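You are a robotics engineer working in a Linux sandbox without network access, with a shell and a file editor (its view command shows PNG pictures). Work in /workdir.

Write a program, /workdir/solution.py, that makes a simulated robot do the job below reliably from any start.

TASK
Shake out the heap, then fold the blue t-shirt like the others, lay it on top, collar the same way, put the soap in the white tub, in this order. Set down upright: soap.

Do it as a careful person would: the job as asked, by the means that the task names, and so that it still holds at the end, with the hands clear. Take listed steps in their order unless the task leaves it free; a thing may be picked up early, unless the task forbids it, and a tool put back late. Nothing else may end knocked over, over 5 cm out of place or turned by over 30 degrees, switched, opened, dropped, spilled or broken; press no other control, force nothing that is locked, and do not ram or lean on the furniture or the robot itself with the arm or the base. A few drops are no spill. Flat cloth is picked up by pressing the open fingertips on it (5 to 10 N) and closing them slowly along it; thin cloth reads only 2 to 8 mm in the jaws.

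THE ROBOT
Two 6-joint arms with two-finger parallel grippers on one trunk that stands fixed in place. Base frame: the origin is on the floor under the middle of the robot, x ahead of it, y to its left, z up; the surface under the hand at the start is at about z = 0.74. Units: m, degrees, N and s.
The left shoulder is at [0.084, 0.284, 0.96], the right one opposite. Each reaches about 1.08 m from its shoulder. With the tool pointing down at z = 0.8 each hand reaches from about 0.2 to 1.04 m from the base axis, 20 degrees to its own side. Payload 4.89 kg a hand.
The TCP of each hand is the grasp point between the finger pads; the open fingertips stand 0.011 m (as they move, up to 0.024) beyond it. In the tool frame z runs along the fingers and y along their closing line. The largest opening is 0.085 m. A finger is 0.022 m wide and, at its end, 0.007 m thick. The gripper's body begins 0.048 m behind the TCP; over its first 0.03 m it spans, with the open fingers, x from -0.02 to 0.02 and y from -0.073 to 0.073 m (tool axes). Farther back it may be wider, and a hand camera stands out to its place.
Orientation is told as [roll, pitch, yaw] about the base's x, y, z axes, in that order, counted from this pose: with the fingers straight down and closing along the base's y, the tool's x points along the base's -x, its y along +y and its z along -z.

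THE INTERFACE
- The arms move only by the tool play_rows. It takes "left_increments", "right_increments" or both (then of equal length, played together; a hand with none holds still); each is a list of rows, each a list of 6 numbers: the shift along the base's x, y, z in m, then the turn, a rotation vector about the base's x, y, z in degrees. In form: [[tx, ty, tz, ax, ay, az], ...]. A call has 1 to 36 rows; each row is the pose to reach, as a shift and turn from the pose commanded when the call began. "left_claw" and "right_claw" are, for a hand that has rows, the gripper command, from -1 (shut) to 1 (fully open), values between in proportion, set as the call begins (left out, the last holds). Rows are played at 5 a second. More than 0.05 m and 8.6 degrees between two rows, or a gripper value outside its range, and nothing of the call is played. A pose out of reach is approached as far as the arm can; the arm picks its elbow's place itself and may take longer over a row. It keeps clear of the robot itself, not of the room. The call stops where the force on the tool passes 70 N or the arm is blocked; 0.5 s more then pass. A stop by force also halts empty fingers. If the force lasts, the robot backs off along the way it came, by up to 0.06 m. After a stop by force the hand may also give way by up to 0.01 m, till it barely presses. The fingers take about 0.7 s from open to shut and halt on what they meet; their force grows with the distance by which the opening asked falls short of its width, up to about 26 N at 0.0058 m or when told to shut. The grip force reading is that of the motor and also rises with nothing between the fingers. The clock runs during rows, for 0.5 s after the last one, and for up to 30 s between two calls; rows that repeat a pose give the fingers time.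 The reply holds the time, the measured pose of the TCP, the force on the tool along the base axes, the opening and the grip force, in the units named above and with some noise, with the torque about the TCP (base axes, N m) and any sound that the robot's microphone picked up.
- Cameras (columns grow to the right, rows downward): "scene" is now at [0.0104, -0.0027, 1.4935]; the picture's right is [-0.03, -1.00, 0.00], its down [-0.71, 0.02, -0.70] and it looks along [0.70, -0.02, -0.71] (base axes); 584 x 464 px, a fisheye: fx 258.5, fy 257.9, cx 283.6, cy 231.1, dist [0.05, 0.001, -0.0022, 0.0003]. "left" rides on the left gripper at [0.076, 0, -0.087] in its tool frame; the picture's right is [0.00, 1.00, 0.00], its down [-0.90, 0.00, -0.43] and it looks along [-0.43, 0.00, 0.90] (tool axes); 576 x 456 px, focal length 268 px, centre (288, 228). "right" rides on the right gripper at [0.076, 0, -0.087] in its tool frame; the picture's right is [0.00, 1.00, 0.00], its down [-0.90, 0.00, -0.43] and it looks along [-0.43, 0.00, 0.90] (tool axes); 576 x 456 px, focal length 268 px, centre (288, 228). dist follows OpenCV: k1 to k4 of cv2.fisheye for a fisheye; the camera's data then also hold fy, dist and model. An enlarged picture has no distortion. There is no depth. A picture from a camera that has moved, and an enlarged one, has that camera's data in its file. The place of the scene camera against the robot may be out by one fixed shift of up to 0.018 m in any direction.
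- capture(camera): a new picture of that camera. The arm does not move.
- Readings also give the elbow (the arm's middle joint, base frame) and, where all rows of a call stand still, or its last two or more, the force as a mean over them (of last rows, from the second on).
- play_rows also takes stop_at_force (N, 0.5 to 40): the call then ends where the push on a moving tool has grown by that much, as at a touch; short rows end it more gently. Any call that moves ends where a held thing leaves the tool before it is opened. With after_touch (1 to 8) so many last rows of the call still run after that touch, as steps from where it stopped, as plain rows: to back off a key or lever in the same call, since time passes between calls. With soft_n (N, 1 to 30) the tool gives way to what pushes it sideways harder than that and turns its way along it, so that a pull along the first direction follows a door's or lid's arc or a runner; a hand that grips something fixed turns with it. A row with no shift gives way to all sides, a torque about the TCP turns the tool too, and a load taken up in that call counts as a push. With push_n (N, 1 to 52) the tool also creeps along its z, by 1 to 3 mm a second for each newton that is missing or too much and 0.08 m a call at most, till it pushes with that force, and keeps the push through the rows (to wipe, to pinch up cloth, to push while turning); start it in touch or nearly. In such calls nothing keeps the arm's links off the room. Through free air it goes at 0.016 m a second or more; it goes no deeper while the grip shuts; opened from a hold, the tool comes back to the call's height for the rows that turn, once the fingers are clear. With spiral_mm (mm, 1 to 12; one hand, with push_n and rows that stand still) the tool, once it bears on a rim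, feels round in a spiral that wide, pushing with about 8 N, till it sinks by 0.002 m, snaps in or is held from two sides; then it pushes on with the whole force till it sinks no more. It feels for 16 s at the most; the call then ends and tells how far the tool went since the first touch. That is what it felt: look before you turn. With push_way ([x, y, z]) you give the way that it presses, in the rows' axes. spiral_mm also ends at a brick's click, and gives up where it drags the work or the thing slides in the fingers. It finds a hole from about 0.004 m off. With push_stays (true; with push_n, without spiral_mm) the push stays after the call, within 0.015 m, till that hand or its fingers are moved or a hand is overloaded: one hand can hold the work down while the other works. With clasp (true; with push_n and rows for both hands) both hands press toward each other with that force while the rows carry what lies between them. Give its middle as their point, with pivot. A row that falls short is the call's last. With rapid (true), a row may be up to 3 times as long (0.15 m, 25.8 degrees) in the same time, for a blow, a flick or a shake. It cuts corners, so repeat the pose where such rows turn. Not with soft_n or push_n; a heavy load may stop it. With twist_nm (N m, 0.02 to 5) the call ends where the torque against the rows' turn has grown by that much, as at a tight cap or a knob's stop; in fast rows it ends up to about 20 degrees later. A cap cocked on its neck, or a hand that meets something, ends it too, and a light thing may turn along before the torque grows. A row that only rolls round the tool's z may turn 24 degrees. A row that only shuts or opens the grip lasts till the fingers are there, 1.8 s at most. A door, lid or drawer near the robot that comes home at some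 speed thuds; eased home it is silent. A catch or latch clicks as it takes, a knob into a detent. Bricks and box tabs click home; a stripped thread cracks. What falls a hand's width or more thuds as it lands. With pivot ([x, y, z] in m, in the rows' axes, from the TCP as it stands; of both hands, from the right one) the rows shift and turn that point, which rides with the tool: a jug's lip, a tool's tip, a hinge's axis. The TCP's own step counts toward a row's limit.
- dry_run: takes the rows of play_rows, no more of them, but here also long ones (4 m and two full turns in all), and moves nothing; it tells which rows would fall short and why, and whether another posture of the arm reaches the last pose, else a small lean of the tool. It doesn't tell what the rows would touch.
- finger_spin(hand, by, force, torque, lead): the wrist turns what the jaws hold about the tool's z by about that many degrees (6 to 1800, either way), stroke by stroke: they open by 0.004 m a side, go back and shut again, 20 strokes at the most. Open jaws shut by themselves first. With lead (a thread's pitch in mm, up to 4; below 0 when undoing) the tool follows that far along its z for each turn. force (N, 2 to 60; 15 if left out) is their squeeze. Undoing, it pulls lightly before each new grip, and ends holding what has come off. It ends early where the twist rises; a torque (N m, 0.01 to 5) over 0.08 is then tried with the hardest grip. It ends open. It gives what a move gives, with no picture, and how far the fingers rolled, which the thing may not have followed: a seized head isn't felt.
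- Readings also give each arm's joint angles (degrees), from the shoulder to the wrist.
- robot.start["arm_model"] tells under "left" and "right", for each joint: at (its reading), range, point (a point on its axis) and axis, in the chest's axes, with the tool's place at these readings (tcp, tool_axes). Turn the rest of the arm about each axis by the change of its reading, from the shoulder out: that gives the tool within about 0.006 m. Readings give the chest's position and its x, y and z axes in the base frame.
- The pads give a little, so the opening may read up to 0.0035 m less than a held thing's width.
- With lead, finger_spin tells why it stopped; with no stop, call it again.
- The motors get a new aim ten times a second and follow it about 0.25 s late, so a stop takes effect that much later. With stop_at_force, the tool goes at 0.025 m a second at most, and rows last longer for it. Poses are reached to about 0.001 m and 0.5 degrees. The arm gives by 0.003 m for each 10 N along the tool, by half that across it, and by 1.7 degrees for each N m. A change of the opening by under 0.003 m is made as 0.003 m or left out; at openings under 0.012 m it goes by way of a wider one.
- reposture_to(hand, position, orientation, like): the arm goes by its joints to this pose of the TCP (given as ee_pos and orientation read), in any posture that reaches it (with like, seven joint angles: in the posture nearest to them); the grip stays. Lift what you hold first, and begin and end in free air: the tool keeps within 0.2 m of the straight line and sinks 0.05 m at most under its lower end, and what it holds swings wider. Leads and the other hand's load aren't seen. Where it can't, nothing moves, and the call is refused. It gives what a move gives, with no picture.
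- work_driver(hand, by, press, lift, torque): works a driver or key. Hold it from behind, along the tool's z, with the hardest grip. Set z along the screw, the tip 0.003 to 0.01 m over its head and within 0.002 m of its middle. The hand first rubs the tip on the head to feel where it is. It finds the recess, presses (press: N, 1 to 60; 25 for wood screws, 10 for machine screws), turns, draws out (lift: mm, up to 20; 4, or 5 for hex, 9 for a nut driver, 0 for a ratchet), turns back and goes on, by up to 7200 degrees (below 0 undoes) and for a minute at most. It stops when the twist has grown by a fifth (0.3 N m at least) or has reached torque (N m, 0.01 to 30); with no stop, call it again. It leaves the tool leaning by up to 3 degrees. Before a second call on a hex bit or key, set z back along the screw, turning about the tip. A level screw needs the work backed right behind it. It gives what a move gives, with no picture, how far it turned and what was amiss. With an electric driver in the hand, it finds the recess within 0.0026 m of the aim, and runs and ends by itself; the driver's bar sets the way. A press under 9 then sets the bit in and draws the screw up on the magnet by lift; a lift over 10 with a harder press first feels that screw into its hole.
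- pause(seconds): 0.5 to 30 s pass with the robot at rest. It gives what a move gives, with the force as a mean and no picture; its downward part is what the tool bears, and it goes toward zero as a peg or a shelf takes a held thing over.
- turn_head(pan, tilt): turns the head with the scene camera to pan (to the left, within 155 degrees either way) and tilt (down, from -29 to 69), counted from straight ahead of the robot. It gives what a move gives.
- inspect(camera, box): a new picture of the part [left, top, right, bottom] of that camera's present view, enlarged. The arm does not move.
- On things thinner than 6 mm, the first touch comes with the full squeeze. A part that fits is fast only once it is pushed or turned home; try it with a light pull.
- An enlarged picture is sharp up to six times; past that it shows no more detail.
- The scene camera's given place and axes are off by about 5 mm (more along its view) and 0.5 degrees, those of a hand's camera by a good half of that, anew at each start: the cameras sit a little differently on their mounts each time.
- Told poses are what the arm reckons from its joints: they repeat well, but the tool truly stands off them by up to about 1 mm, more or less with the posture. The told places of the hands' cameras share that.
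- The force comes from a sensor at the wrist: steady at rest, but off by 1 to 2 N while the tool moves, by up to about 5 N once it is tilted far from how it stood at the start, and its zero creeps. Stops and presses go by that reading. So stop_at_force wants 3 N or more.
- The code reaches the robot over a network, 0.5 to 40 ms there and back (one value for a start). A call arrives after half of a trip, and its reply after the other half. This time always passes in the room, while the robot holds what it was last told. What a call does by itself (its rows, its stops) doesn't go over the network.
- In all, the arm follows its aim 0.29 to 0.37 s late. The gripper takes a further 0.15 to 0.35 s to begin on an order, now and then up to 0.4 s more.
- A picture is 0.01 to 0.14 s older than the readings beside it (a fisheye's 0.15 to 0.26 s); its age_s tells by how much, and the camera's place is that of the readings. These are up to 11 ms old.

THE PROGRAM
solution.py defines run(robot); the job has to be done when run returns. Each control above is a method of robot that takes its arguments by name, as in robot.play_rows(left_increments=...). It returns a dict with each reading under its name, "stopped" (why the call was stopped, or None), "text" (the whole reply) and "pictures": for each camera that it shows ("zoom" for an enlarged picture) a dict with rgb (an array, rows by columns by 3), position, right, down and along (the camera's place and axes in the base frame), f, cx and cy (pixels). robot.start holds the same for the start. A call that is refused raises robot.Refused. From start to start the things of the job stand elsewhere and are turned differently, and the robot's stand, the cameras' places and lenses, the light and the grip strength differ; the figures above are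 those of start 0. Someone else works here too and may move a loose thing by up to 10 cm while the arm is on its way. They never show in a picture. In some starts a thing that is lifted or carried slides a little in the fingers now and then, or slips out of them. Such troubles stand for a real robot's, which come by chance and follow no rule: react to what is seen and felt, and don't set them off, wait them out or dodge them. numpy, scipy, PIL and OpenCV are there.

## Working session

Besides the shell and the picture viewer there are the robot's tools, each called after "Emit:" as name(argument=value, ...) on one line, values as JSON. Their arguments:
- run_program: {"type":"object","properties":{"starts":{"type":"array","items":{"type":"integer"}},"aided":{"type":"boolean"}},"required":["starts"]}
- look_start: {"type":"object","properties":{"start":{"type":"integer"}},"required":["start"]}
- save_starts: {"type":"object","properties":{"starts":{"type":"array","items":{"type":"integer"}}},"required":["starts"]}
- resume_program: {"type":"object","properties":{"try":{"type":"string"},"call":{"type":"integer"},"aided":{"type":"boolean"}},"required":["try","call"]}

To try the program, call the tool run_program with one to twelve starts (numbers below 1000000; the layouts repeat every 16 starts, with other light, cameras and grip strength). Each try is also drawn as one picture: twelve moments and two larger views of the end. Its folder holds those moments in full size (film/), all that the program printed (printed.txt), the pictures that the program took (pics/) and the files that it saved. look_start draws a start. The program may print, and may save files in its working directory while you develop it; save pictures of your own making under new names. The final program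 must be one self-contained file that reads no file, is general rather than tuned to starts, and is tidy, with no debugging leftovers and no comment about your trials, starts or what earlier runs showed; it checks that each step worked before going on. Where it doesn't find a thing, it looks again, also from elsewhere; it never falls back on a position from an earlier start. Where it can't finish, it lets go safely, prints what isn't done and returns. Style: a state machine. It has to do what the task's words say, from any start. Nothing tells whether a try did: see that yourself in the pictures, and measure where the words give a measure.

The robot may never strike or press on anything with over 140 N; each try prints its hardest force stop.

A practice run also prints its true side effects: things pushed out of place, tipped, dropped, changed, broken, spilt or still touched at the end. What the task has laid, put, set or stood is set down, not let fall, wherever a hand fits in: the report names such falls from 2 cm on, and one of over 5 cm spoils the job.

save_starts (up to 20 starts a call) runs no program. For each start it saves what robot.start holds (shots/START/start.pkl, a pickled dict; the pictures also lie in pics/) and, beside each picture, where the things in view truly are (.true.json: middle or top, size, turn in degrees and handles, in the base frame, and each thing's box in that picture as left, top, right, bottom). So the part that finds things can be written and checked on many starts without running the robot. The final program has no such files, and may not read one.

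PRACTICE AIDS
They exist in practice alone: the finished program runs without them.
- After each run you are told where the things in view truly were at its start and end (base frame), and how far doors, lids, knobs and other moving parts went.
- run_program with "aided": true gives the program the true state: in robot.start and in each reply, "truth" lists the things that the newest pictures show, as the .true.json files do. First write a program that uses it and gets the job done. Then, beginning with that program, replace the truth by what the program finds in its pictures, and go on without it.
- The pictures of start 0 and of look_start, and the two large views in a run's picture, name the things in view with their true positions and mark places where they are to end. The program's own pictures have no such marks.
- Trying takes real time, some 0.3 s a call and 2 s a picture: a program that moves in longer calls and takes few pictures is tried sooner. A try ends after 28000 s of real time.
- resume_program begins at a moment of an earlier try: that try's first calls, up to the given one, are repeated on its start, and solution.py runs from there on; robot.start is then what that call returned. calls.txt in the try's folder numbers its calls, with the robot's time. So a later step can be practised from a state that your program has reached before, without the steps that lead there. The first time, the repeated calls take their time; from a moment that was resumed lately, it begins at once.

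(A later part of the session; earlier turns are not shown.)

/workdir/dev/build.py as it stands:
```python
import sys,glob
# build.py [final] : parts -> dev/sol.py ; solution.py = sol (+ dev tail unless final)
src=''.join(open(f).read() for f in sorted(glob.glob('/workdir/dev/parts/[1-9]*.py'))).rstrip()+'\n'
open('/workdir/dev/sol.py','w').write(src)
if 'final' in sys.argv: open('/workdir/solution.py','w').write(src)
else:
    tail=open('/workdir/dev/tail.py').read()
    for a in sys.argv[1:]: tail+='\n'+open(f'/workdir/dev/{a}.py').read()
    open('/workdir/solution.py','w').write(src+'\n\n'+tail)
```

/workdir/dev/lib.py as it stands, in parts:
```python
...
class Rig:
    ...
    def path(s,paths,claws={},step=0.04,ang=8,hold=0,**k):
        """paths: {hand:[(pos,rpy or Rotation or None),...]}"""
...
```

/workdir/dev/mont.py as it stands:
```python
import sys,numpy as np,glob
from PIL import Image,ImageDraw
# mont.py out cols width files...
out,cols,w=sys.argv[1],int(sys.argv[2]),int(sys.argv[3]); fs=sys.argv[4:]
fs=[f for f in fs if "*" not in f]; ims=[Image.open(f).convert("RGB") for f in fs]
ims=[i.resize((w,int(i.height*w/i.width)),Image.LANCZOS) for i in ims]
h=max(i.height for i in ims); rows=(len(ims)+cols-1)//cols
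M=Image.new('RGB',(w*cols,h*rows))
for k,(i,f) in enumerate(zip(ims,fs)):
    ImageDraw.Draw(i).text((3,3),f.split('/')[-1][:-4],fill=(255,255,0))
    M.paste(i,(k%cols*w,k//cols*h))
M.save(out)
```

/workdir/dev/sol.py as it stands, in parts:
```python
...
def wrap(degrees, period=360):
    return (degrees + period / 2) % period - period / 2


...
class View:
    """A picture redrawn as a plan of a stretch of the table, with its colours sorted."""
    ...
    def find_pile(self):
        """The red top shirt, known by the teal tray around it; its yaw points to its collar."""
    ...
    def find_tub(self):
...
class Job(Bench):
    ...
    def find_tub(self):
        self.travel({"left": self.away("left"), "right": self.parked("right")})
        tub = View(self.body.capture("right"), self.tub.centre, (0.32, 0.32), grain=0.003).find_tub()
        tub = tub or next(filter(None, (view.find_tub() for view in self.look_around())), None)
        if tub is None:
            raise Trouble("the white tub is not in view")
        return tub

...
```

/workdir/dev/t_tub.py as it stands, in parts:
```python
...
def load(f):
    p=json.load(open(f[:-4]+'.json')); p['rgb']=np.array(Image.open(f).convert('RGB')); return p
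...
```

View /workdir/dev/v/a.png

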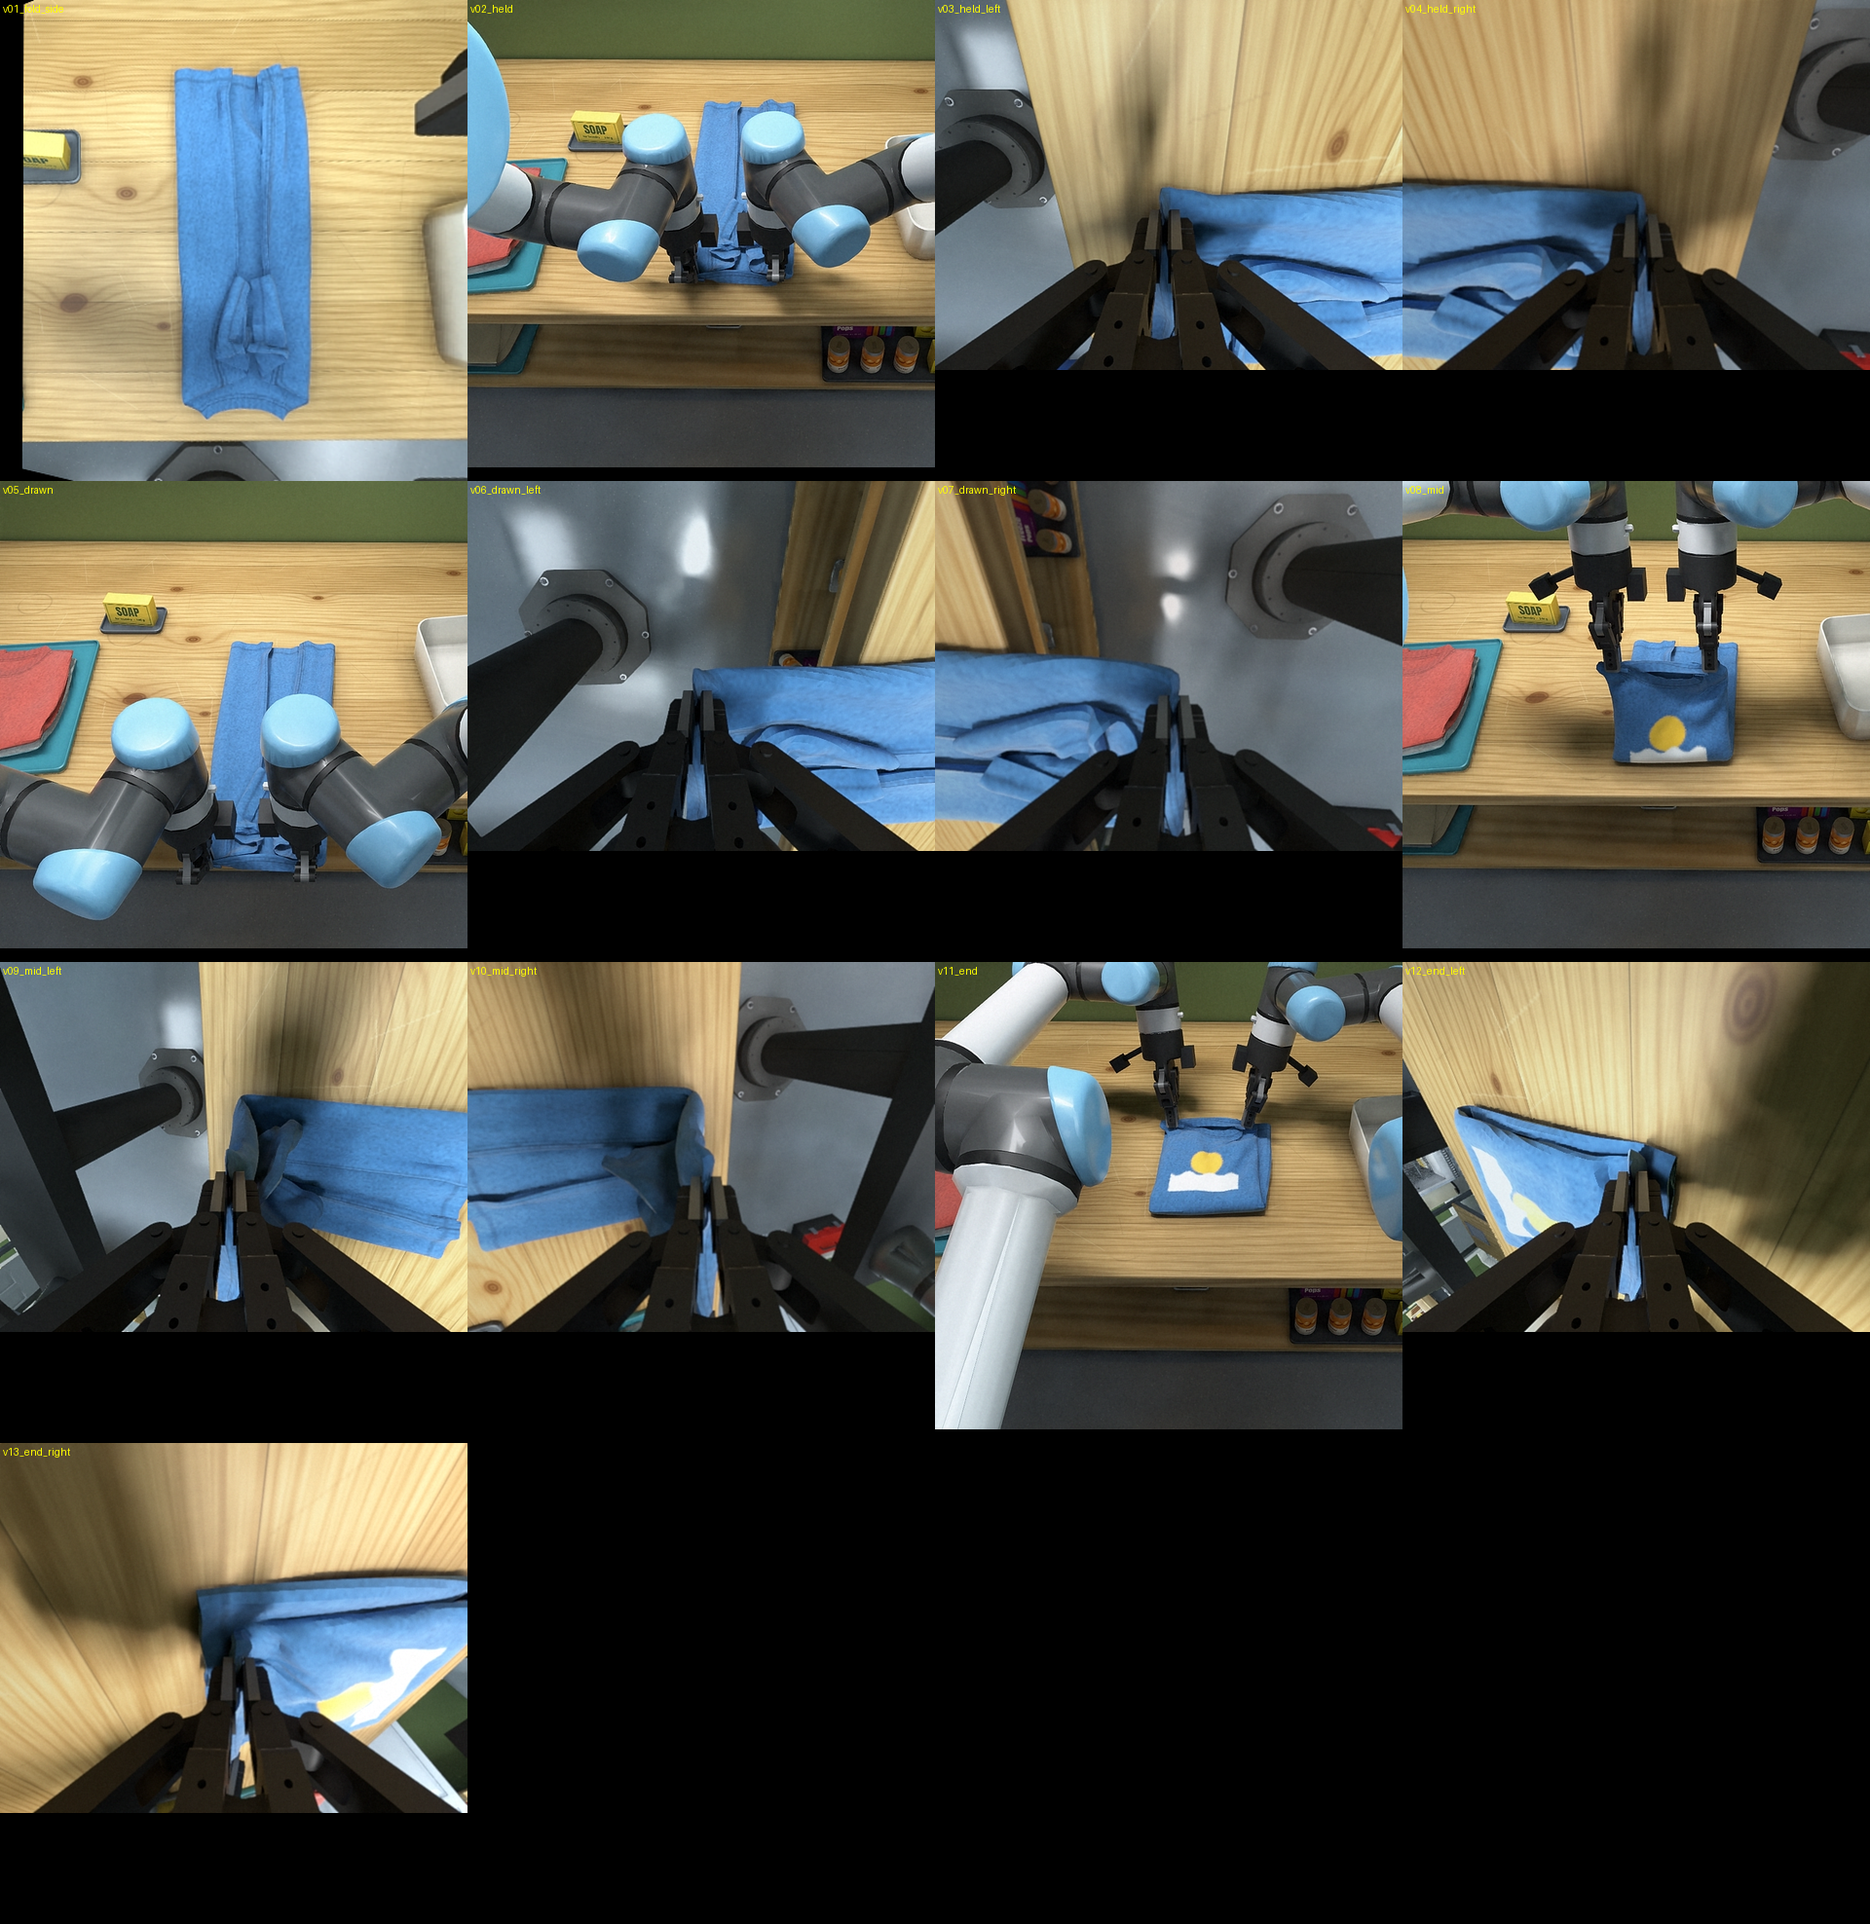

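View /workdir/dev/v/b.png

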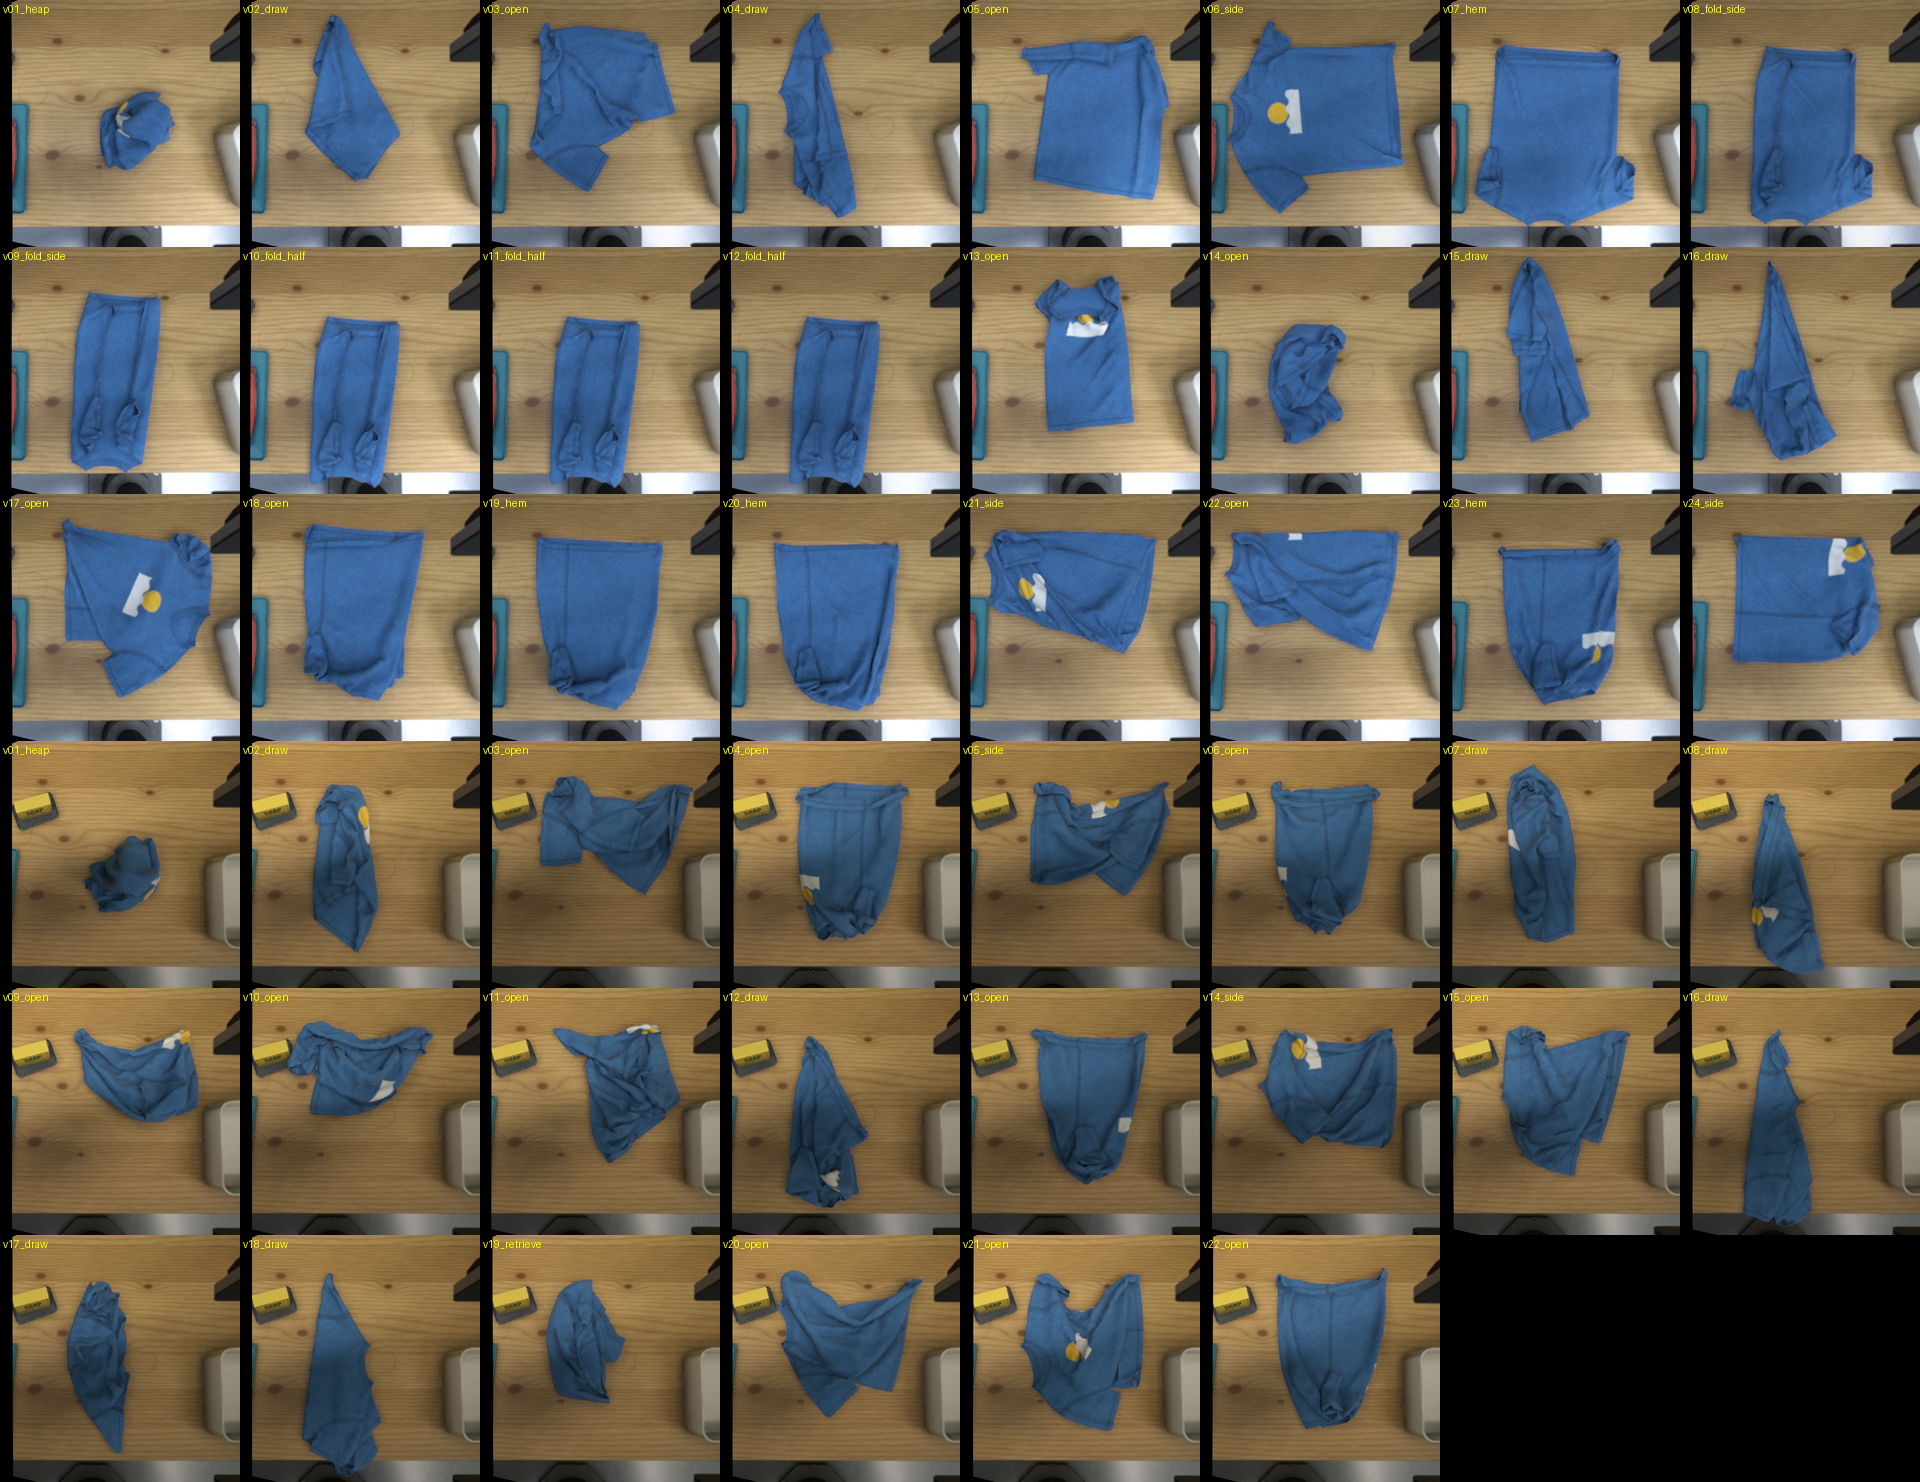

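```bash
cd /workdir; python3 dev/mont.py dev/v/a.png 6 320 runs/031_start48/v1[0-6]*.png runs/031_start53/v0[6-9]*.png runs/031_start53/v1[0-1]*.png runs/031_start53/v1[5-9]*.png runs/031_start55/v0[6-9]*.png runs/031_start55/v10*.png runs/031_start57/v0[7-9]*.png runs/031_start57/v1[01]*.png runs/031_start60/v0[6-9]*.png; grep -h "SPAN\|PACKET" runs/031_start{48,53,55,57,59,60}/log.txt
```

```text
SPAN 0.05:(-0.165 0.091) 0.12:(-0.210 0.091) 0.20:(-0.166 0.095) 0.30:(-0.152 0.100) 0.40:(-0.145 0.101) 0.46:(-0.142 0.100) len 0.483
SPAN 0.05:(-0.090 0.092) 0.12:(-0.095 0.090) 0.20:(-0.104 0.091) 0.30:(-0.114 0.092) 0.40:(-0.119 0.090) 0.46:(-0.124 0.088) len 0.489
SPAN 0.05:(-0.087 0.096) 0.12:(-0.093 0.092) 0.20:(-0.105 0.090) 0.30:(-0.117 0.088) 0.40:(-0.121 0.083) 0.46:(-0.120 0.079) len 0.489
PACKET size [0.222 0.204] model [0.233 0.21 ] out 0.008 fill 0.985 sun [0.137 0.013] offset [ 0.103 -0.382] turn -2.8
PACKET size [0.23  0.224] model [0.233 0.21 ] out 0.012 fill 0.972 sun [0.138 0.011] offset [-0.    -0.002] turn -1.4
SPAN 0.05:(-0.158 0.097) 0.12:(-0.224 0.098) 0.20:(-0.189 0.103) 0.30:(-0.168 0.111) 0.40:(-0.163 0.113) 0.46:(-0.160 0.115) len 0.489
SPAN 0.05:(-0.107 0.098) 0.12:(-0.112 0.096) 0.20:(-0.114 0.098) 0.30:(-0.114 0.102) 0.40:(-0.115 0.102) 0.46:(-0.114 0.101) len 0.490
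PACKET size [0.234 0.221] model [0.235 0.212] out 0.007 fill 0.980 sun [ 0.145 -0.001] offset [-0.025 -0.404] turn -6.1
PACKET size [0.242 0.232] model [0.235 0.212] out 0.008 fill 0.981 sun [ 0.145 -0.001] offset [-0.001 -0.007] turn -0.6
SPAN 0.05:(-0.165 0.099) 0.12:(-0.225 0.100) 0.20:(-0.197 0.103) 0.30:(-0.158 0.107) 0.40:(-0.148 0.114) 0.46:(-0.144 0.113) len 0.486
SPAN 0.05:(-0.113 0.099) 0.12:(-0.119 0.100) 0.20:(-0.120 0.099) 0.30:(-0.120 0.101) 0.40:(-0.118 0.105) 0.46:(-0.115 0.104) len 0.490
PACKET size [0.234 0.227] model [0.235 0.212] out 0.005 fill 0.972 sun [0.155 0.001] offset [-0.063 -0.413] turn -11.4
PACKET size [0.238 0.243] model [0.235 0.212] out 0.005 fill 0.976 sun [0.149 0.002] offset [-0.002 -0.001] turn 1.0
SPAN 0.05:(-0.173 0.087) 0.12:(-0.194 0.093) 0.20:(-0.170 0.096) 0.30:(-0.163 0.100) 0.40:(-0.160 0.098) 0.46:(-0.153 0.092) len 0.482
SPAN 0.05:(-0.117 0.087) 0.12:(-0.123 0.092) 0.20:(-0.127 0.093) 0.30:(-0.127 0.096) 0.40:(-0.125 0.095) 0.46:(-0.118 0.091) len 0.487
SPAN 0.05:(-0.099 0.081) 0.12:(-0.089 0.090) 0.20:(-0.097 0.094) 0.30:(-0.122 0.095) 0.40:(-0.134 0.086) 0.46:(-0.134 0.074) len 0.473
SPAN 0.05:(-0.086 0.094) 0.12:(-0.078 0.101) 0.20:(-0.098 0.101) 0.30:(-0.123 0.096) 0.40:(-0.121 0.080) 0.46:(-0.086 0.064) len 0.470
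SPAN 0.05:(-0.174 0.091) 0.12:(-0.235 0.091) 0.20:(-0.199 0.092) 0.30:(-0.174 0.098) 0.40:(-0.167 0.099) 0.46:(-0.162 0.102) len 0.487
SPAN 0.05:(-0.179 0.099) 0.12:(-0.212 0.104) 0.20:(-0.171 0.105) 0.30:(-0.170 0.109) 0.40:(-0.166 0.111) 0.46:(-0.164 0.109) len 0.480
SPAN 0.05:(-0.090 0.096) 0.12:(-0.093 0.100) 0.20:(-0.100 0.101) 0.30:(-0.107 0.102) 0.40:(-0.108 0.100) 0.46:(-0.108 0.096) len 0.481
PACKET size [0.23  0.211] model [0.233 0.21 ] out 0.005 fill 0.970 sun [0.137 0.013] offset [ 0.035 -0.365] turn 3.3
PACKET size [0.241 0.222] model [0.233 0.21 ] out 0.011 fill 0.966 sun [0.146 0.013] offset [-0.001  0.007] turn -1.1
SPAN 0.05:(-0.135 0.105) 0.12:(-0.224 0.108) 0.20:(-0.214 0.109) 0.30:(-0.166 0.113) 0.40:(-0.159 0.112) 0.46:(-0.156 0.098) len 0.488
SPAN 0.05:(-0.099 0.099) 0.12:(-0.104 0.103) 0.20:(-0.109 0.105) 0.30:(-0.114 0.108) 0.40:(-0.117 0.104) 0.46:(-0.115 0.091) len 0.485
SPAN 0.05:(-0.106 0.100) 0.12:(-0.109 0.102) 0.20:(-0.114 0.106) 0.30:(-0.119 0.106) 0.40:(-0.117 0.088) 0.46:(0.000 0.000) len 0.417
SPAN 0.05:(-0.146 0.091) 0.12:(-0.208 0.091) 0.20:(-0.185 0.095) 0.30:(-0.162 0.095) 0.40:(-0.157 0.091) 0.46:(-0.156 0.085) len 0.499
SPAN 0.05:(-0.093 0.084) 0.12:(-0.096 0.084) 0.20:(-0.096 0.086) 0.30:(-0.095 0.089) 0.40:(-0.092 0.092) 0.46:(-0.085 0.092) len 0.489
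PACKET size [0.236 0.195] model [0.232 0.189] out 0.013 fill 0.973 sun [0.143 0.019] offset [ 0.027 -0.463] turn -5.5
```

View /workdir/dev/v/a.png

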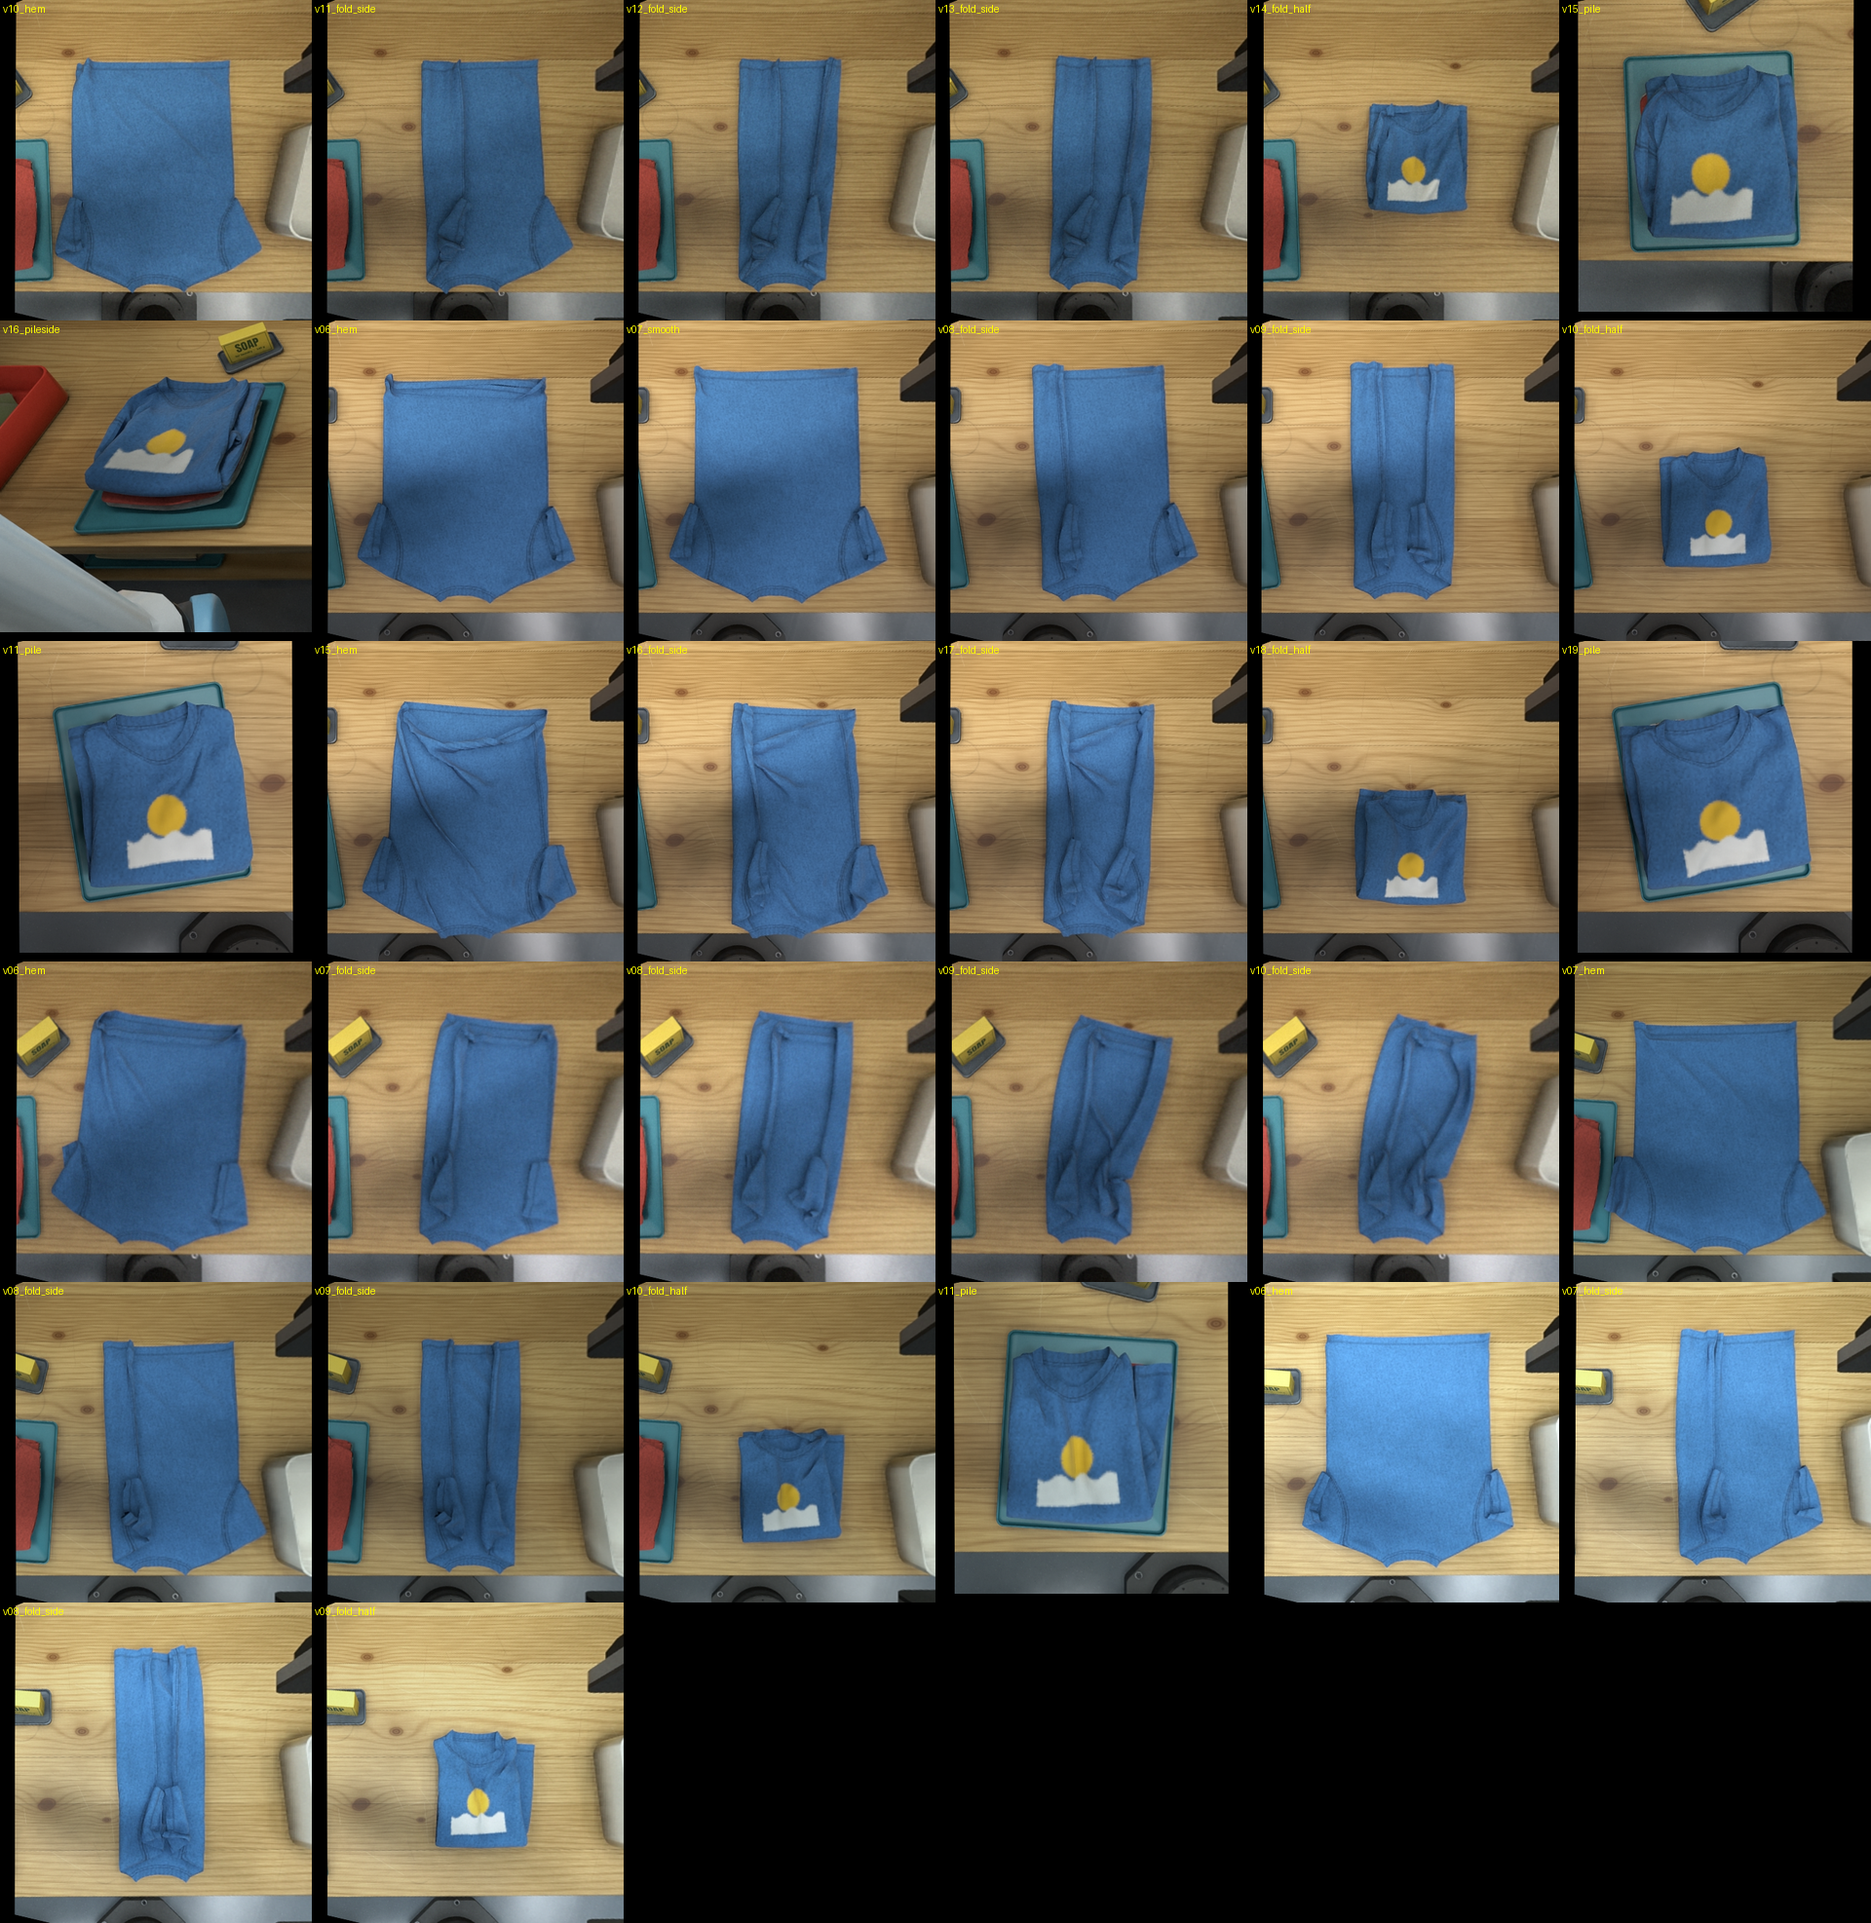

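```bash
cd /workdir; cat dev/t_tub.py | head -30; cat > dev/t_pile.py <<'E'
import sys; sys.path.insert(0,'/workdir/dev')
from t_tub import *
import json
def true(n,name):
    for f in glob.glob(f'/workdir/shots/{n%16}/pics/*.true.json'):
        d=json.load(open(f)); d=d if isinstance(d,list) else d.get('things',d)
        for t in d:
            if t['name']==name: return t
def paint(v):
    k=np.zeros_like(v.rgb); k[v.wood]=(200,120,0); k[v.white]=255; k[v.red]=(255,0,0); k[v.teal]=(0,150,150); k[v.blue]=(0,0,255); return np.vstack([v.rgb,k])
if __name__=='__main__':
  ims=[]
  for f in sorted(glob.glob('/workdir/runs/03[01]_start*/pics/006_zoom.png')):
    n=int(re.search(r'start(\d+)',f).group(1)); t=true(n,'folded red t-shirt'); p=load(f)
    c=np.array(t['centre'][:2]) if t else None
    if c is None: print(n,'no truth'); continue
    v=m.View(p,c,(0.2,0.2),grain=0.001); b=v.find_pile()
    print(n,b and ((b.centre-c).round(3),np.round(b.size,3),round(m.wrap(b.yaw-t['yaw']-90),1)),t['size'])
    if n in(60,44): ims.append(paint(v))
  for f in ['/workdir/runs/031_start51/pics/003_scene.png']:
    p=load(f)
    v=m.View(p,(0.75,0.05),(0.45,0.8),grain=0.003); print(v.find_pile(),v.find_tub())
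    ims.append(np.array(Image.fromarray(paint(v)).resize((710,800))))
  Image.fromarray(np.hstack(ims)).save('/workdir/dev/v/m.png')
E
python3 dev/build.py; python3 dev/t_pile.py
```

```text
import sys,glob,json,re,os; sys.path.insert(0,'/workdir/dev')
import numpy as np
from PIL import Image
from multiprocessing import Pool
import sol as m
TR={}
for n in range(16):
    T=json.load(open(glob.glob(f'/workdir/shots/{n}/**/*scene*.true.json',recursive=True)[0])); T=T if isinstance(T,list) else T.get('things',T)
    TR[n]={t['name']:t for t in T}
def load(f):
    p=json.load(open(f[:-4]+'.json')); p['rgb']=np.array(Image.open(f).convert('RGB')); return p
def one(f):
    n=int(re.search(r'start(\d+)',f).group(1)); t=TR[n%16]['white tub']; p=load(f); c=np.array(t['centre'][:2])
    if 'right' in f[-10:]:
        if p['position'][2]<1.2 or abs(p['position'][1]-c[1])>0.2: return None
        v=m.View(p,c,(0.32,0.32),grain=0.003)
    else: v=m.View(p,(0.75,0.05),(0.45,0.8),grain=0.003)
    b=v.find_tub()
    return f,b and ((b.centre-c).round(3),round(m.wrap(b.yaw-t['yaw'],180)))
if __name__=='__main__':
    fs=[]
    for d in sorted(glob.glob('/workdir/runs/0[23]*_start*')):
        if '030_start37' in d: fs+=[d+'/pics/008_right.png',d+'/pics/029_right.png',d+'/pics/003_scene.png']; continue
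        fs+=sorted(glob.glob(d+'/pics/*_right.png'))[1:4]+sorted(glob.glob(d+'/pics/*_scene.png'))[1:2]
    with Pool(8) as P: R=[r for r in P.map(one,fs) if r]
    for cam in ('right','scene'):
        r=[x for x in R if cam in x[0][-10:]]
        ok=[x for x in r if x[1] and np.abs(x[1][0]).max()<0.02 and abs(x[1][1])<6]
        print(cam,len(r),'ok',len(ok),'err',np.std([x[1][0] for x in ok],0).round(4))
        for x in r:
32 (array([-0.002, -0.002]), array([0.234, 0.211, 0.015]), np.float64(-1.0)) [0.215, 0.244, 0.021]
33 (array([-0.001, -0.003]), array([0.234, 0.211, 0.015]), np.float64(-1.4)) [0.215, 0.244, 0.021]
34 (array([-0.002, -0.002]), array([0.233, 0.21 , 0.015]), np.float64(-0.9)) [0.215, 0.244, 0.021]
35 (array([-0.008,  0.002]), array([0.232, 0.209, 0.015]), np.float64(-0.6)) [0.215, 0.244, 0.021]
36 no truth
37 (array([ 0.003, -0.   ]), array([0.232, 0.209, 0.015]), np.float64(-1.0)) [0.215, 0.244, 0.021]
38 (array([-0.002, -0.003]), array([0.232, 0.208, 0.015]), np.float64(-1.1)) [0.215, 0.244, 0.021]
39 (array([-0.002, -0.   ]), array([0.234, 0.21 , 0.015]), np.float64(-0.5)) [0.215, 0.244, 0.021]
41 (array([-0.002,  0.002]), array([0.237, 0.213, 0.015]), np.float64(-0.3)) [0.215, 0.244, 0.021]
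43 (array([-0.007, -0.002]), array([0.234, 0.21 , 0.015]), np.float64(-0.8)) [0.215, 0.244, 0.021]
44 (array([-0.003, -0.003]), array([0.234, 0.211, 0.015]), np.float64(-0.8)) [0.215, 0.244, 0.021]
47 (array([-0.003, -0.   ]), array([0.232, 0.209, 0.015]), np.float64(-1.1)) [0.215, 0.244, 0.021]
48 (array([-0.003, -0.006]), array([0.233, 0.209, 0.015]), np.float64(-0.9)) [0.215, 0.244, 0.021]
49 (array([-0.002, -0.004]), array([0.234, 0.211, 0.015]), np.float64(-1.3)) [0.215, 0.244, 0.021]
50 (array([-0.001, -0.001]), array([0.236, 0.211, 0.015]), np.float64(-0.6)) [0.215, 0.244, 0.021]
52 no truth
53 (array([-0.001, -0.001]), array([0.235, 0.211, 0.015]), np.float64(-1.0)) [0.215, 0.244, 0.021]
54 (array([-0.002,  0.002]), array([0.234, 0.211, 0.015]), np.float64(-1.1)) [0.215, 0.244, 0.021]
55 (array([-0.007, -0.007]), array([0.234, 0.211, 0.015]), np.float64(-0.9)) [0.215, 0.244, 0.021]
57 (array([ 0.002, -0.002]), array([0.233, 0.21 , 0.015]), np.float64(-0.7)) [0.215, 0.244, 0.021]
60 (array([-0.   , -0.002]), array([0.232, 0.209, 0.015]), np.float64(-0.8)) [0.215, 0.244, 0.021]
63 (array([-0.002, -0.001]), array([0.232, 0.21 , 0.015]), np.float64(-1.3)) [0.215, 0.244, 0.021]
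None Box(size=(0.3, 0.23, 0.075), foot=0.0, centre=array([ 0.73571608, -0.31505736]), yaw=np.float64(-85.18591433498824))
```

View /workdir/dev/v/m.png

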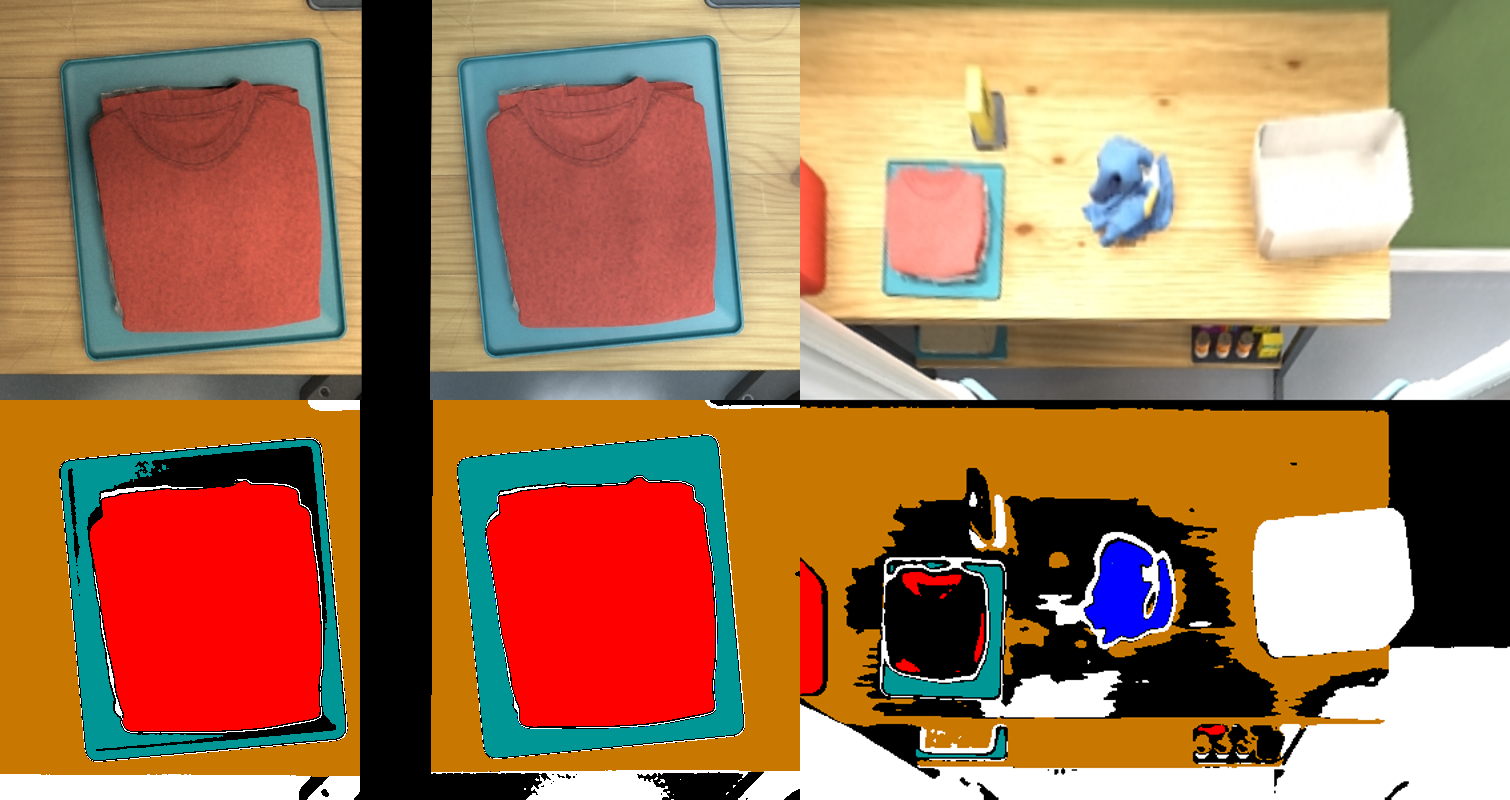

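Emit:
save_starts(starts=[100,101,102,103,104,105,106,107,108,109,110,111,112,113,114,115,116,117,118,119])

```text
shots/100: start.pkl, pics/000_scene.true.json, pics/000_right.true.json, pics/000_left.true.json
shots/101: start.pkl, pics/000_scene.true.json, pics/000_right.true.json, pics/000_left.true.json
shots/102: start.pkl, pics/000_scene.true.json, pics/000_right.true.json, pics/000_left.true.json
shots/103: start.pkl, pics/000_scene.true.json, pics/000_right.true.json, pics/000_left.true.json
shots/104: start.pkl, pics/000_scene.true.json, pics/000_right.true.json, pics/000_left.true.json
shots/105: start.pkl, pics/000_scene.true.json, pics/000_right.true.json, pics/000_left.true.json
shots/106: start.pkl, pics/000_scene.true.json, pics/000_right.true.json, pics/000_left.true.json
shots/107: start.pkl, pics/000_scene.true.json, pics/000_right.true.json, pics/000_left.true.json
shots/108: start.pkl, pics/000_scene.true.json, pics/000_right.true.json, pics/000_left.true.json
shots/109: start.pkl, pics/000_scene.true.json, pics/000_right.true.json, pics/000_left.true.json
shots/110: start.pkl, pics/000_scene.true.json, pics/000_right.true.json, pics/000_left.true.json
shots/111: start.pkl, pics/000_scene.true.json, pics/000_right.true.json, pics/000_left.true.json
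shots/112: start.pkl, pics/000_scene.true.json, pics/000_right.true.json, pics/000_left.true.json
shots/113: start.pkl, pics/000_scene.true.json, pics/000_right.true.json, pics/000_left.true.json
shots/114: start.pkl, pics/000_scene.true.json, pics/000_right.true.json, pics/000_left.true.json
shots/115: start.pkl, pics/000_scene.true.json, pics/000_right.true.json, pics/000_left.true.json
shots/116: start.pkl, pics/000_scene.true.json, pics/000_right.true.json, pics/000_left.true.json
shots/117: start.pkl, pics/000_scene.true.json, pics/000_right.true.json, pics/000_left.true.json
shots/118: start.pkl, pics/000_scene.true.json, pics/000_right.true.json, pics/000_left.true.json
shots/119: start.pkl, pics/000_scene.true.json, pics/000_right.true.json, pics/000_left.true.json
```

Emit:
save_starts(starts=[120,121,122,123,124,125,126,127,128,129,130,131,132,133,134,135,136,137,138,139])

```text
shots/120: start.pkl, pics/000_scene.true.json, pics/000_right.true.json, pics/000_left.true.json
shots/121: start.pkl, pics/000_scene.true.json, pics/000_right.true.json, pics/000_left.true.json
shots/122: start.pkl, pics/000_scene.true.json, pics/000_right.true.json, pics/000_left.true.json
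shots/123: start.pkl, pics/000_scene.true.json, pics/000_right.true.json, pics/000_left.true.json
shots/124: start.pkl, pics/000_scene.true.json, pics/000_right.true.json, pics/000_left.true.json
shots/125: start.pkl, pics/000_scene.true.json, pics/000_right.true.json, pics/000_left.true.json
shots/126: start.pkl, pics/000_scene.true.json, pics/000_right.true.json, pics/000_left.true.json
shots/127: start.pkl, pics/000_scene.true.json, pics/000_right.true.json, pics/000_left.true.json
shots/128: start.pkl, pics/000_scene.true.json, pics/000_right.true.json, pics/000_left.true.json
shots/129: start.pkl, pics/000_scene.true.json, pics/000_right.true.json, pics/000_left.true.json
shots/130: start.pkl, pics/000_scene.true.json, pics/000_right.true.json, pics/000_left.true.json
shots/131: start.pkl, pics/000_scene.true.json, pics/000_right.true.json, pics/000_left.true.json
shots/132: start.pkl, pics/000_scene.true.json, pics/000_right.true.json, pics/000_left.true.json
shots/133: start.pkl, pics/000_scene.true.json, pics/000_right.true.json, pics/000_left.true.json
shots/134: start.pkl, pics/000_scene.true.json, pics/000_right.true.json, pics/000_left.true.json
shots/135: start.pkl, pics/000_scene.true.json, pics/000_right.true.json, pics/000_left.true.json
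shots/136: start.pkl, pics/000_scene.true.json, pics/000_right.true.json, pics/000_left.true.json
shots/137: start.pkl, pics/000_scene.true.json, pics/000_right.true.json, pics/000_left.true.json
shots/138: start.pkl, pics/000_scene.true.json, pics/000_right.true.json, pics/000_left.true.json
shots/139: start.pkl, pics/000_scene.true.json, pics/000_right.true.json, pics/000_left.true.json
```

```bash
cd /workdir; ls runs/031_start60/pics | grep png | head -14; ls shots | wc -l; ls shots/100 shots/100/pics
```

```text
000_left.png
000_right.png
000_scene.png
003_scene.png
005_left.png
006_zoom.png
008_left.png
009_zoom.png
012_left.png
013_zoom.png
015_right.png
016_left.png
017_zoom.png
029_right.png
76
shots/100:
pics
start.pkl

shots/100/pics:
000_left.json
000_left.png
000_left.true.json
000_right.json
000_right.png
000_right.true.json
000_scene.json
000_scene.png
000_scene.true.json
```

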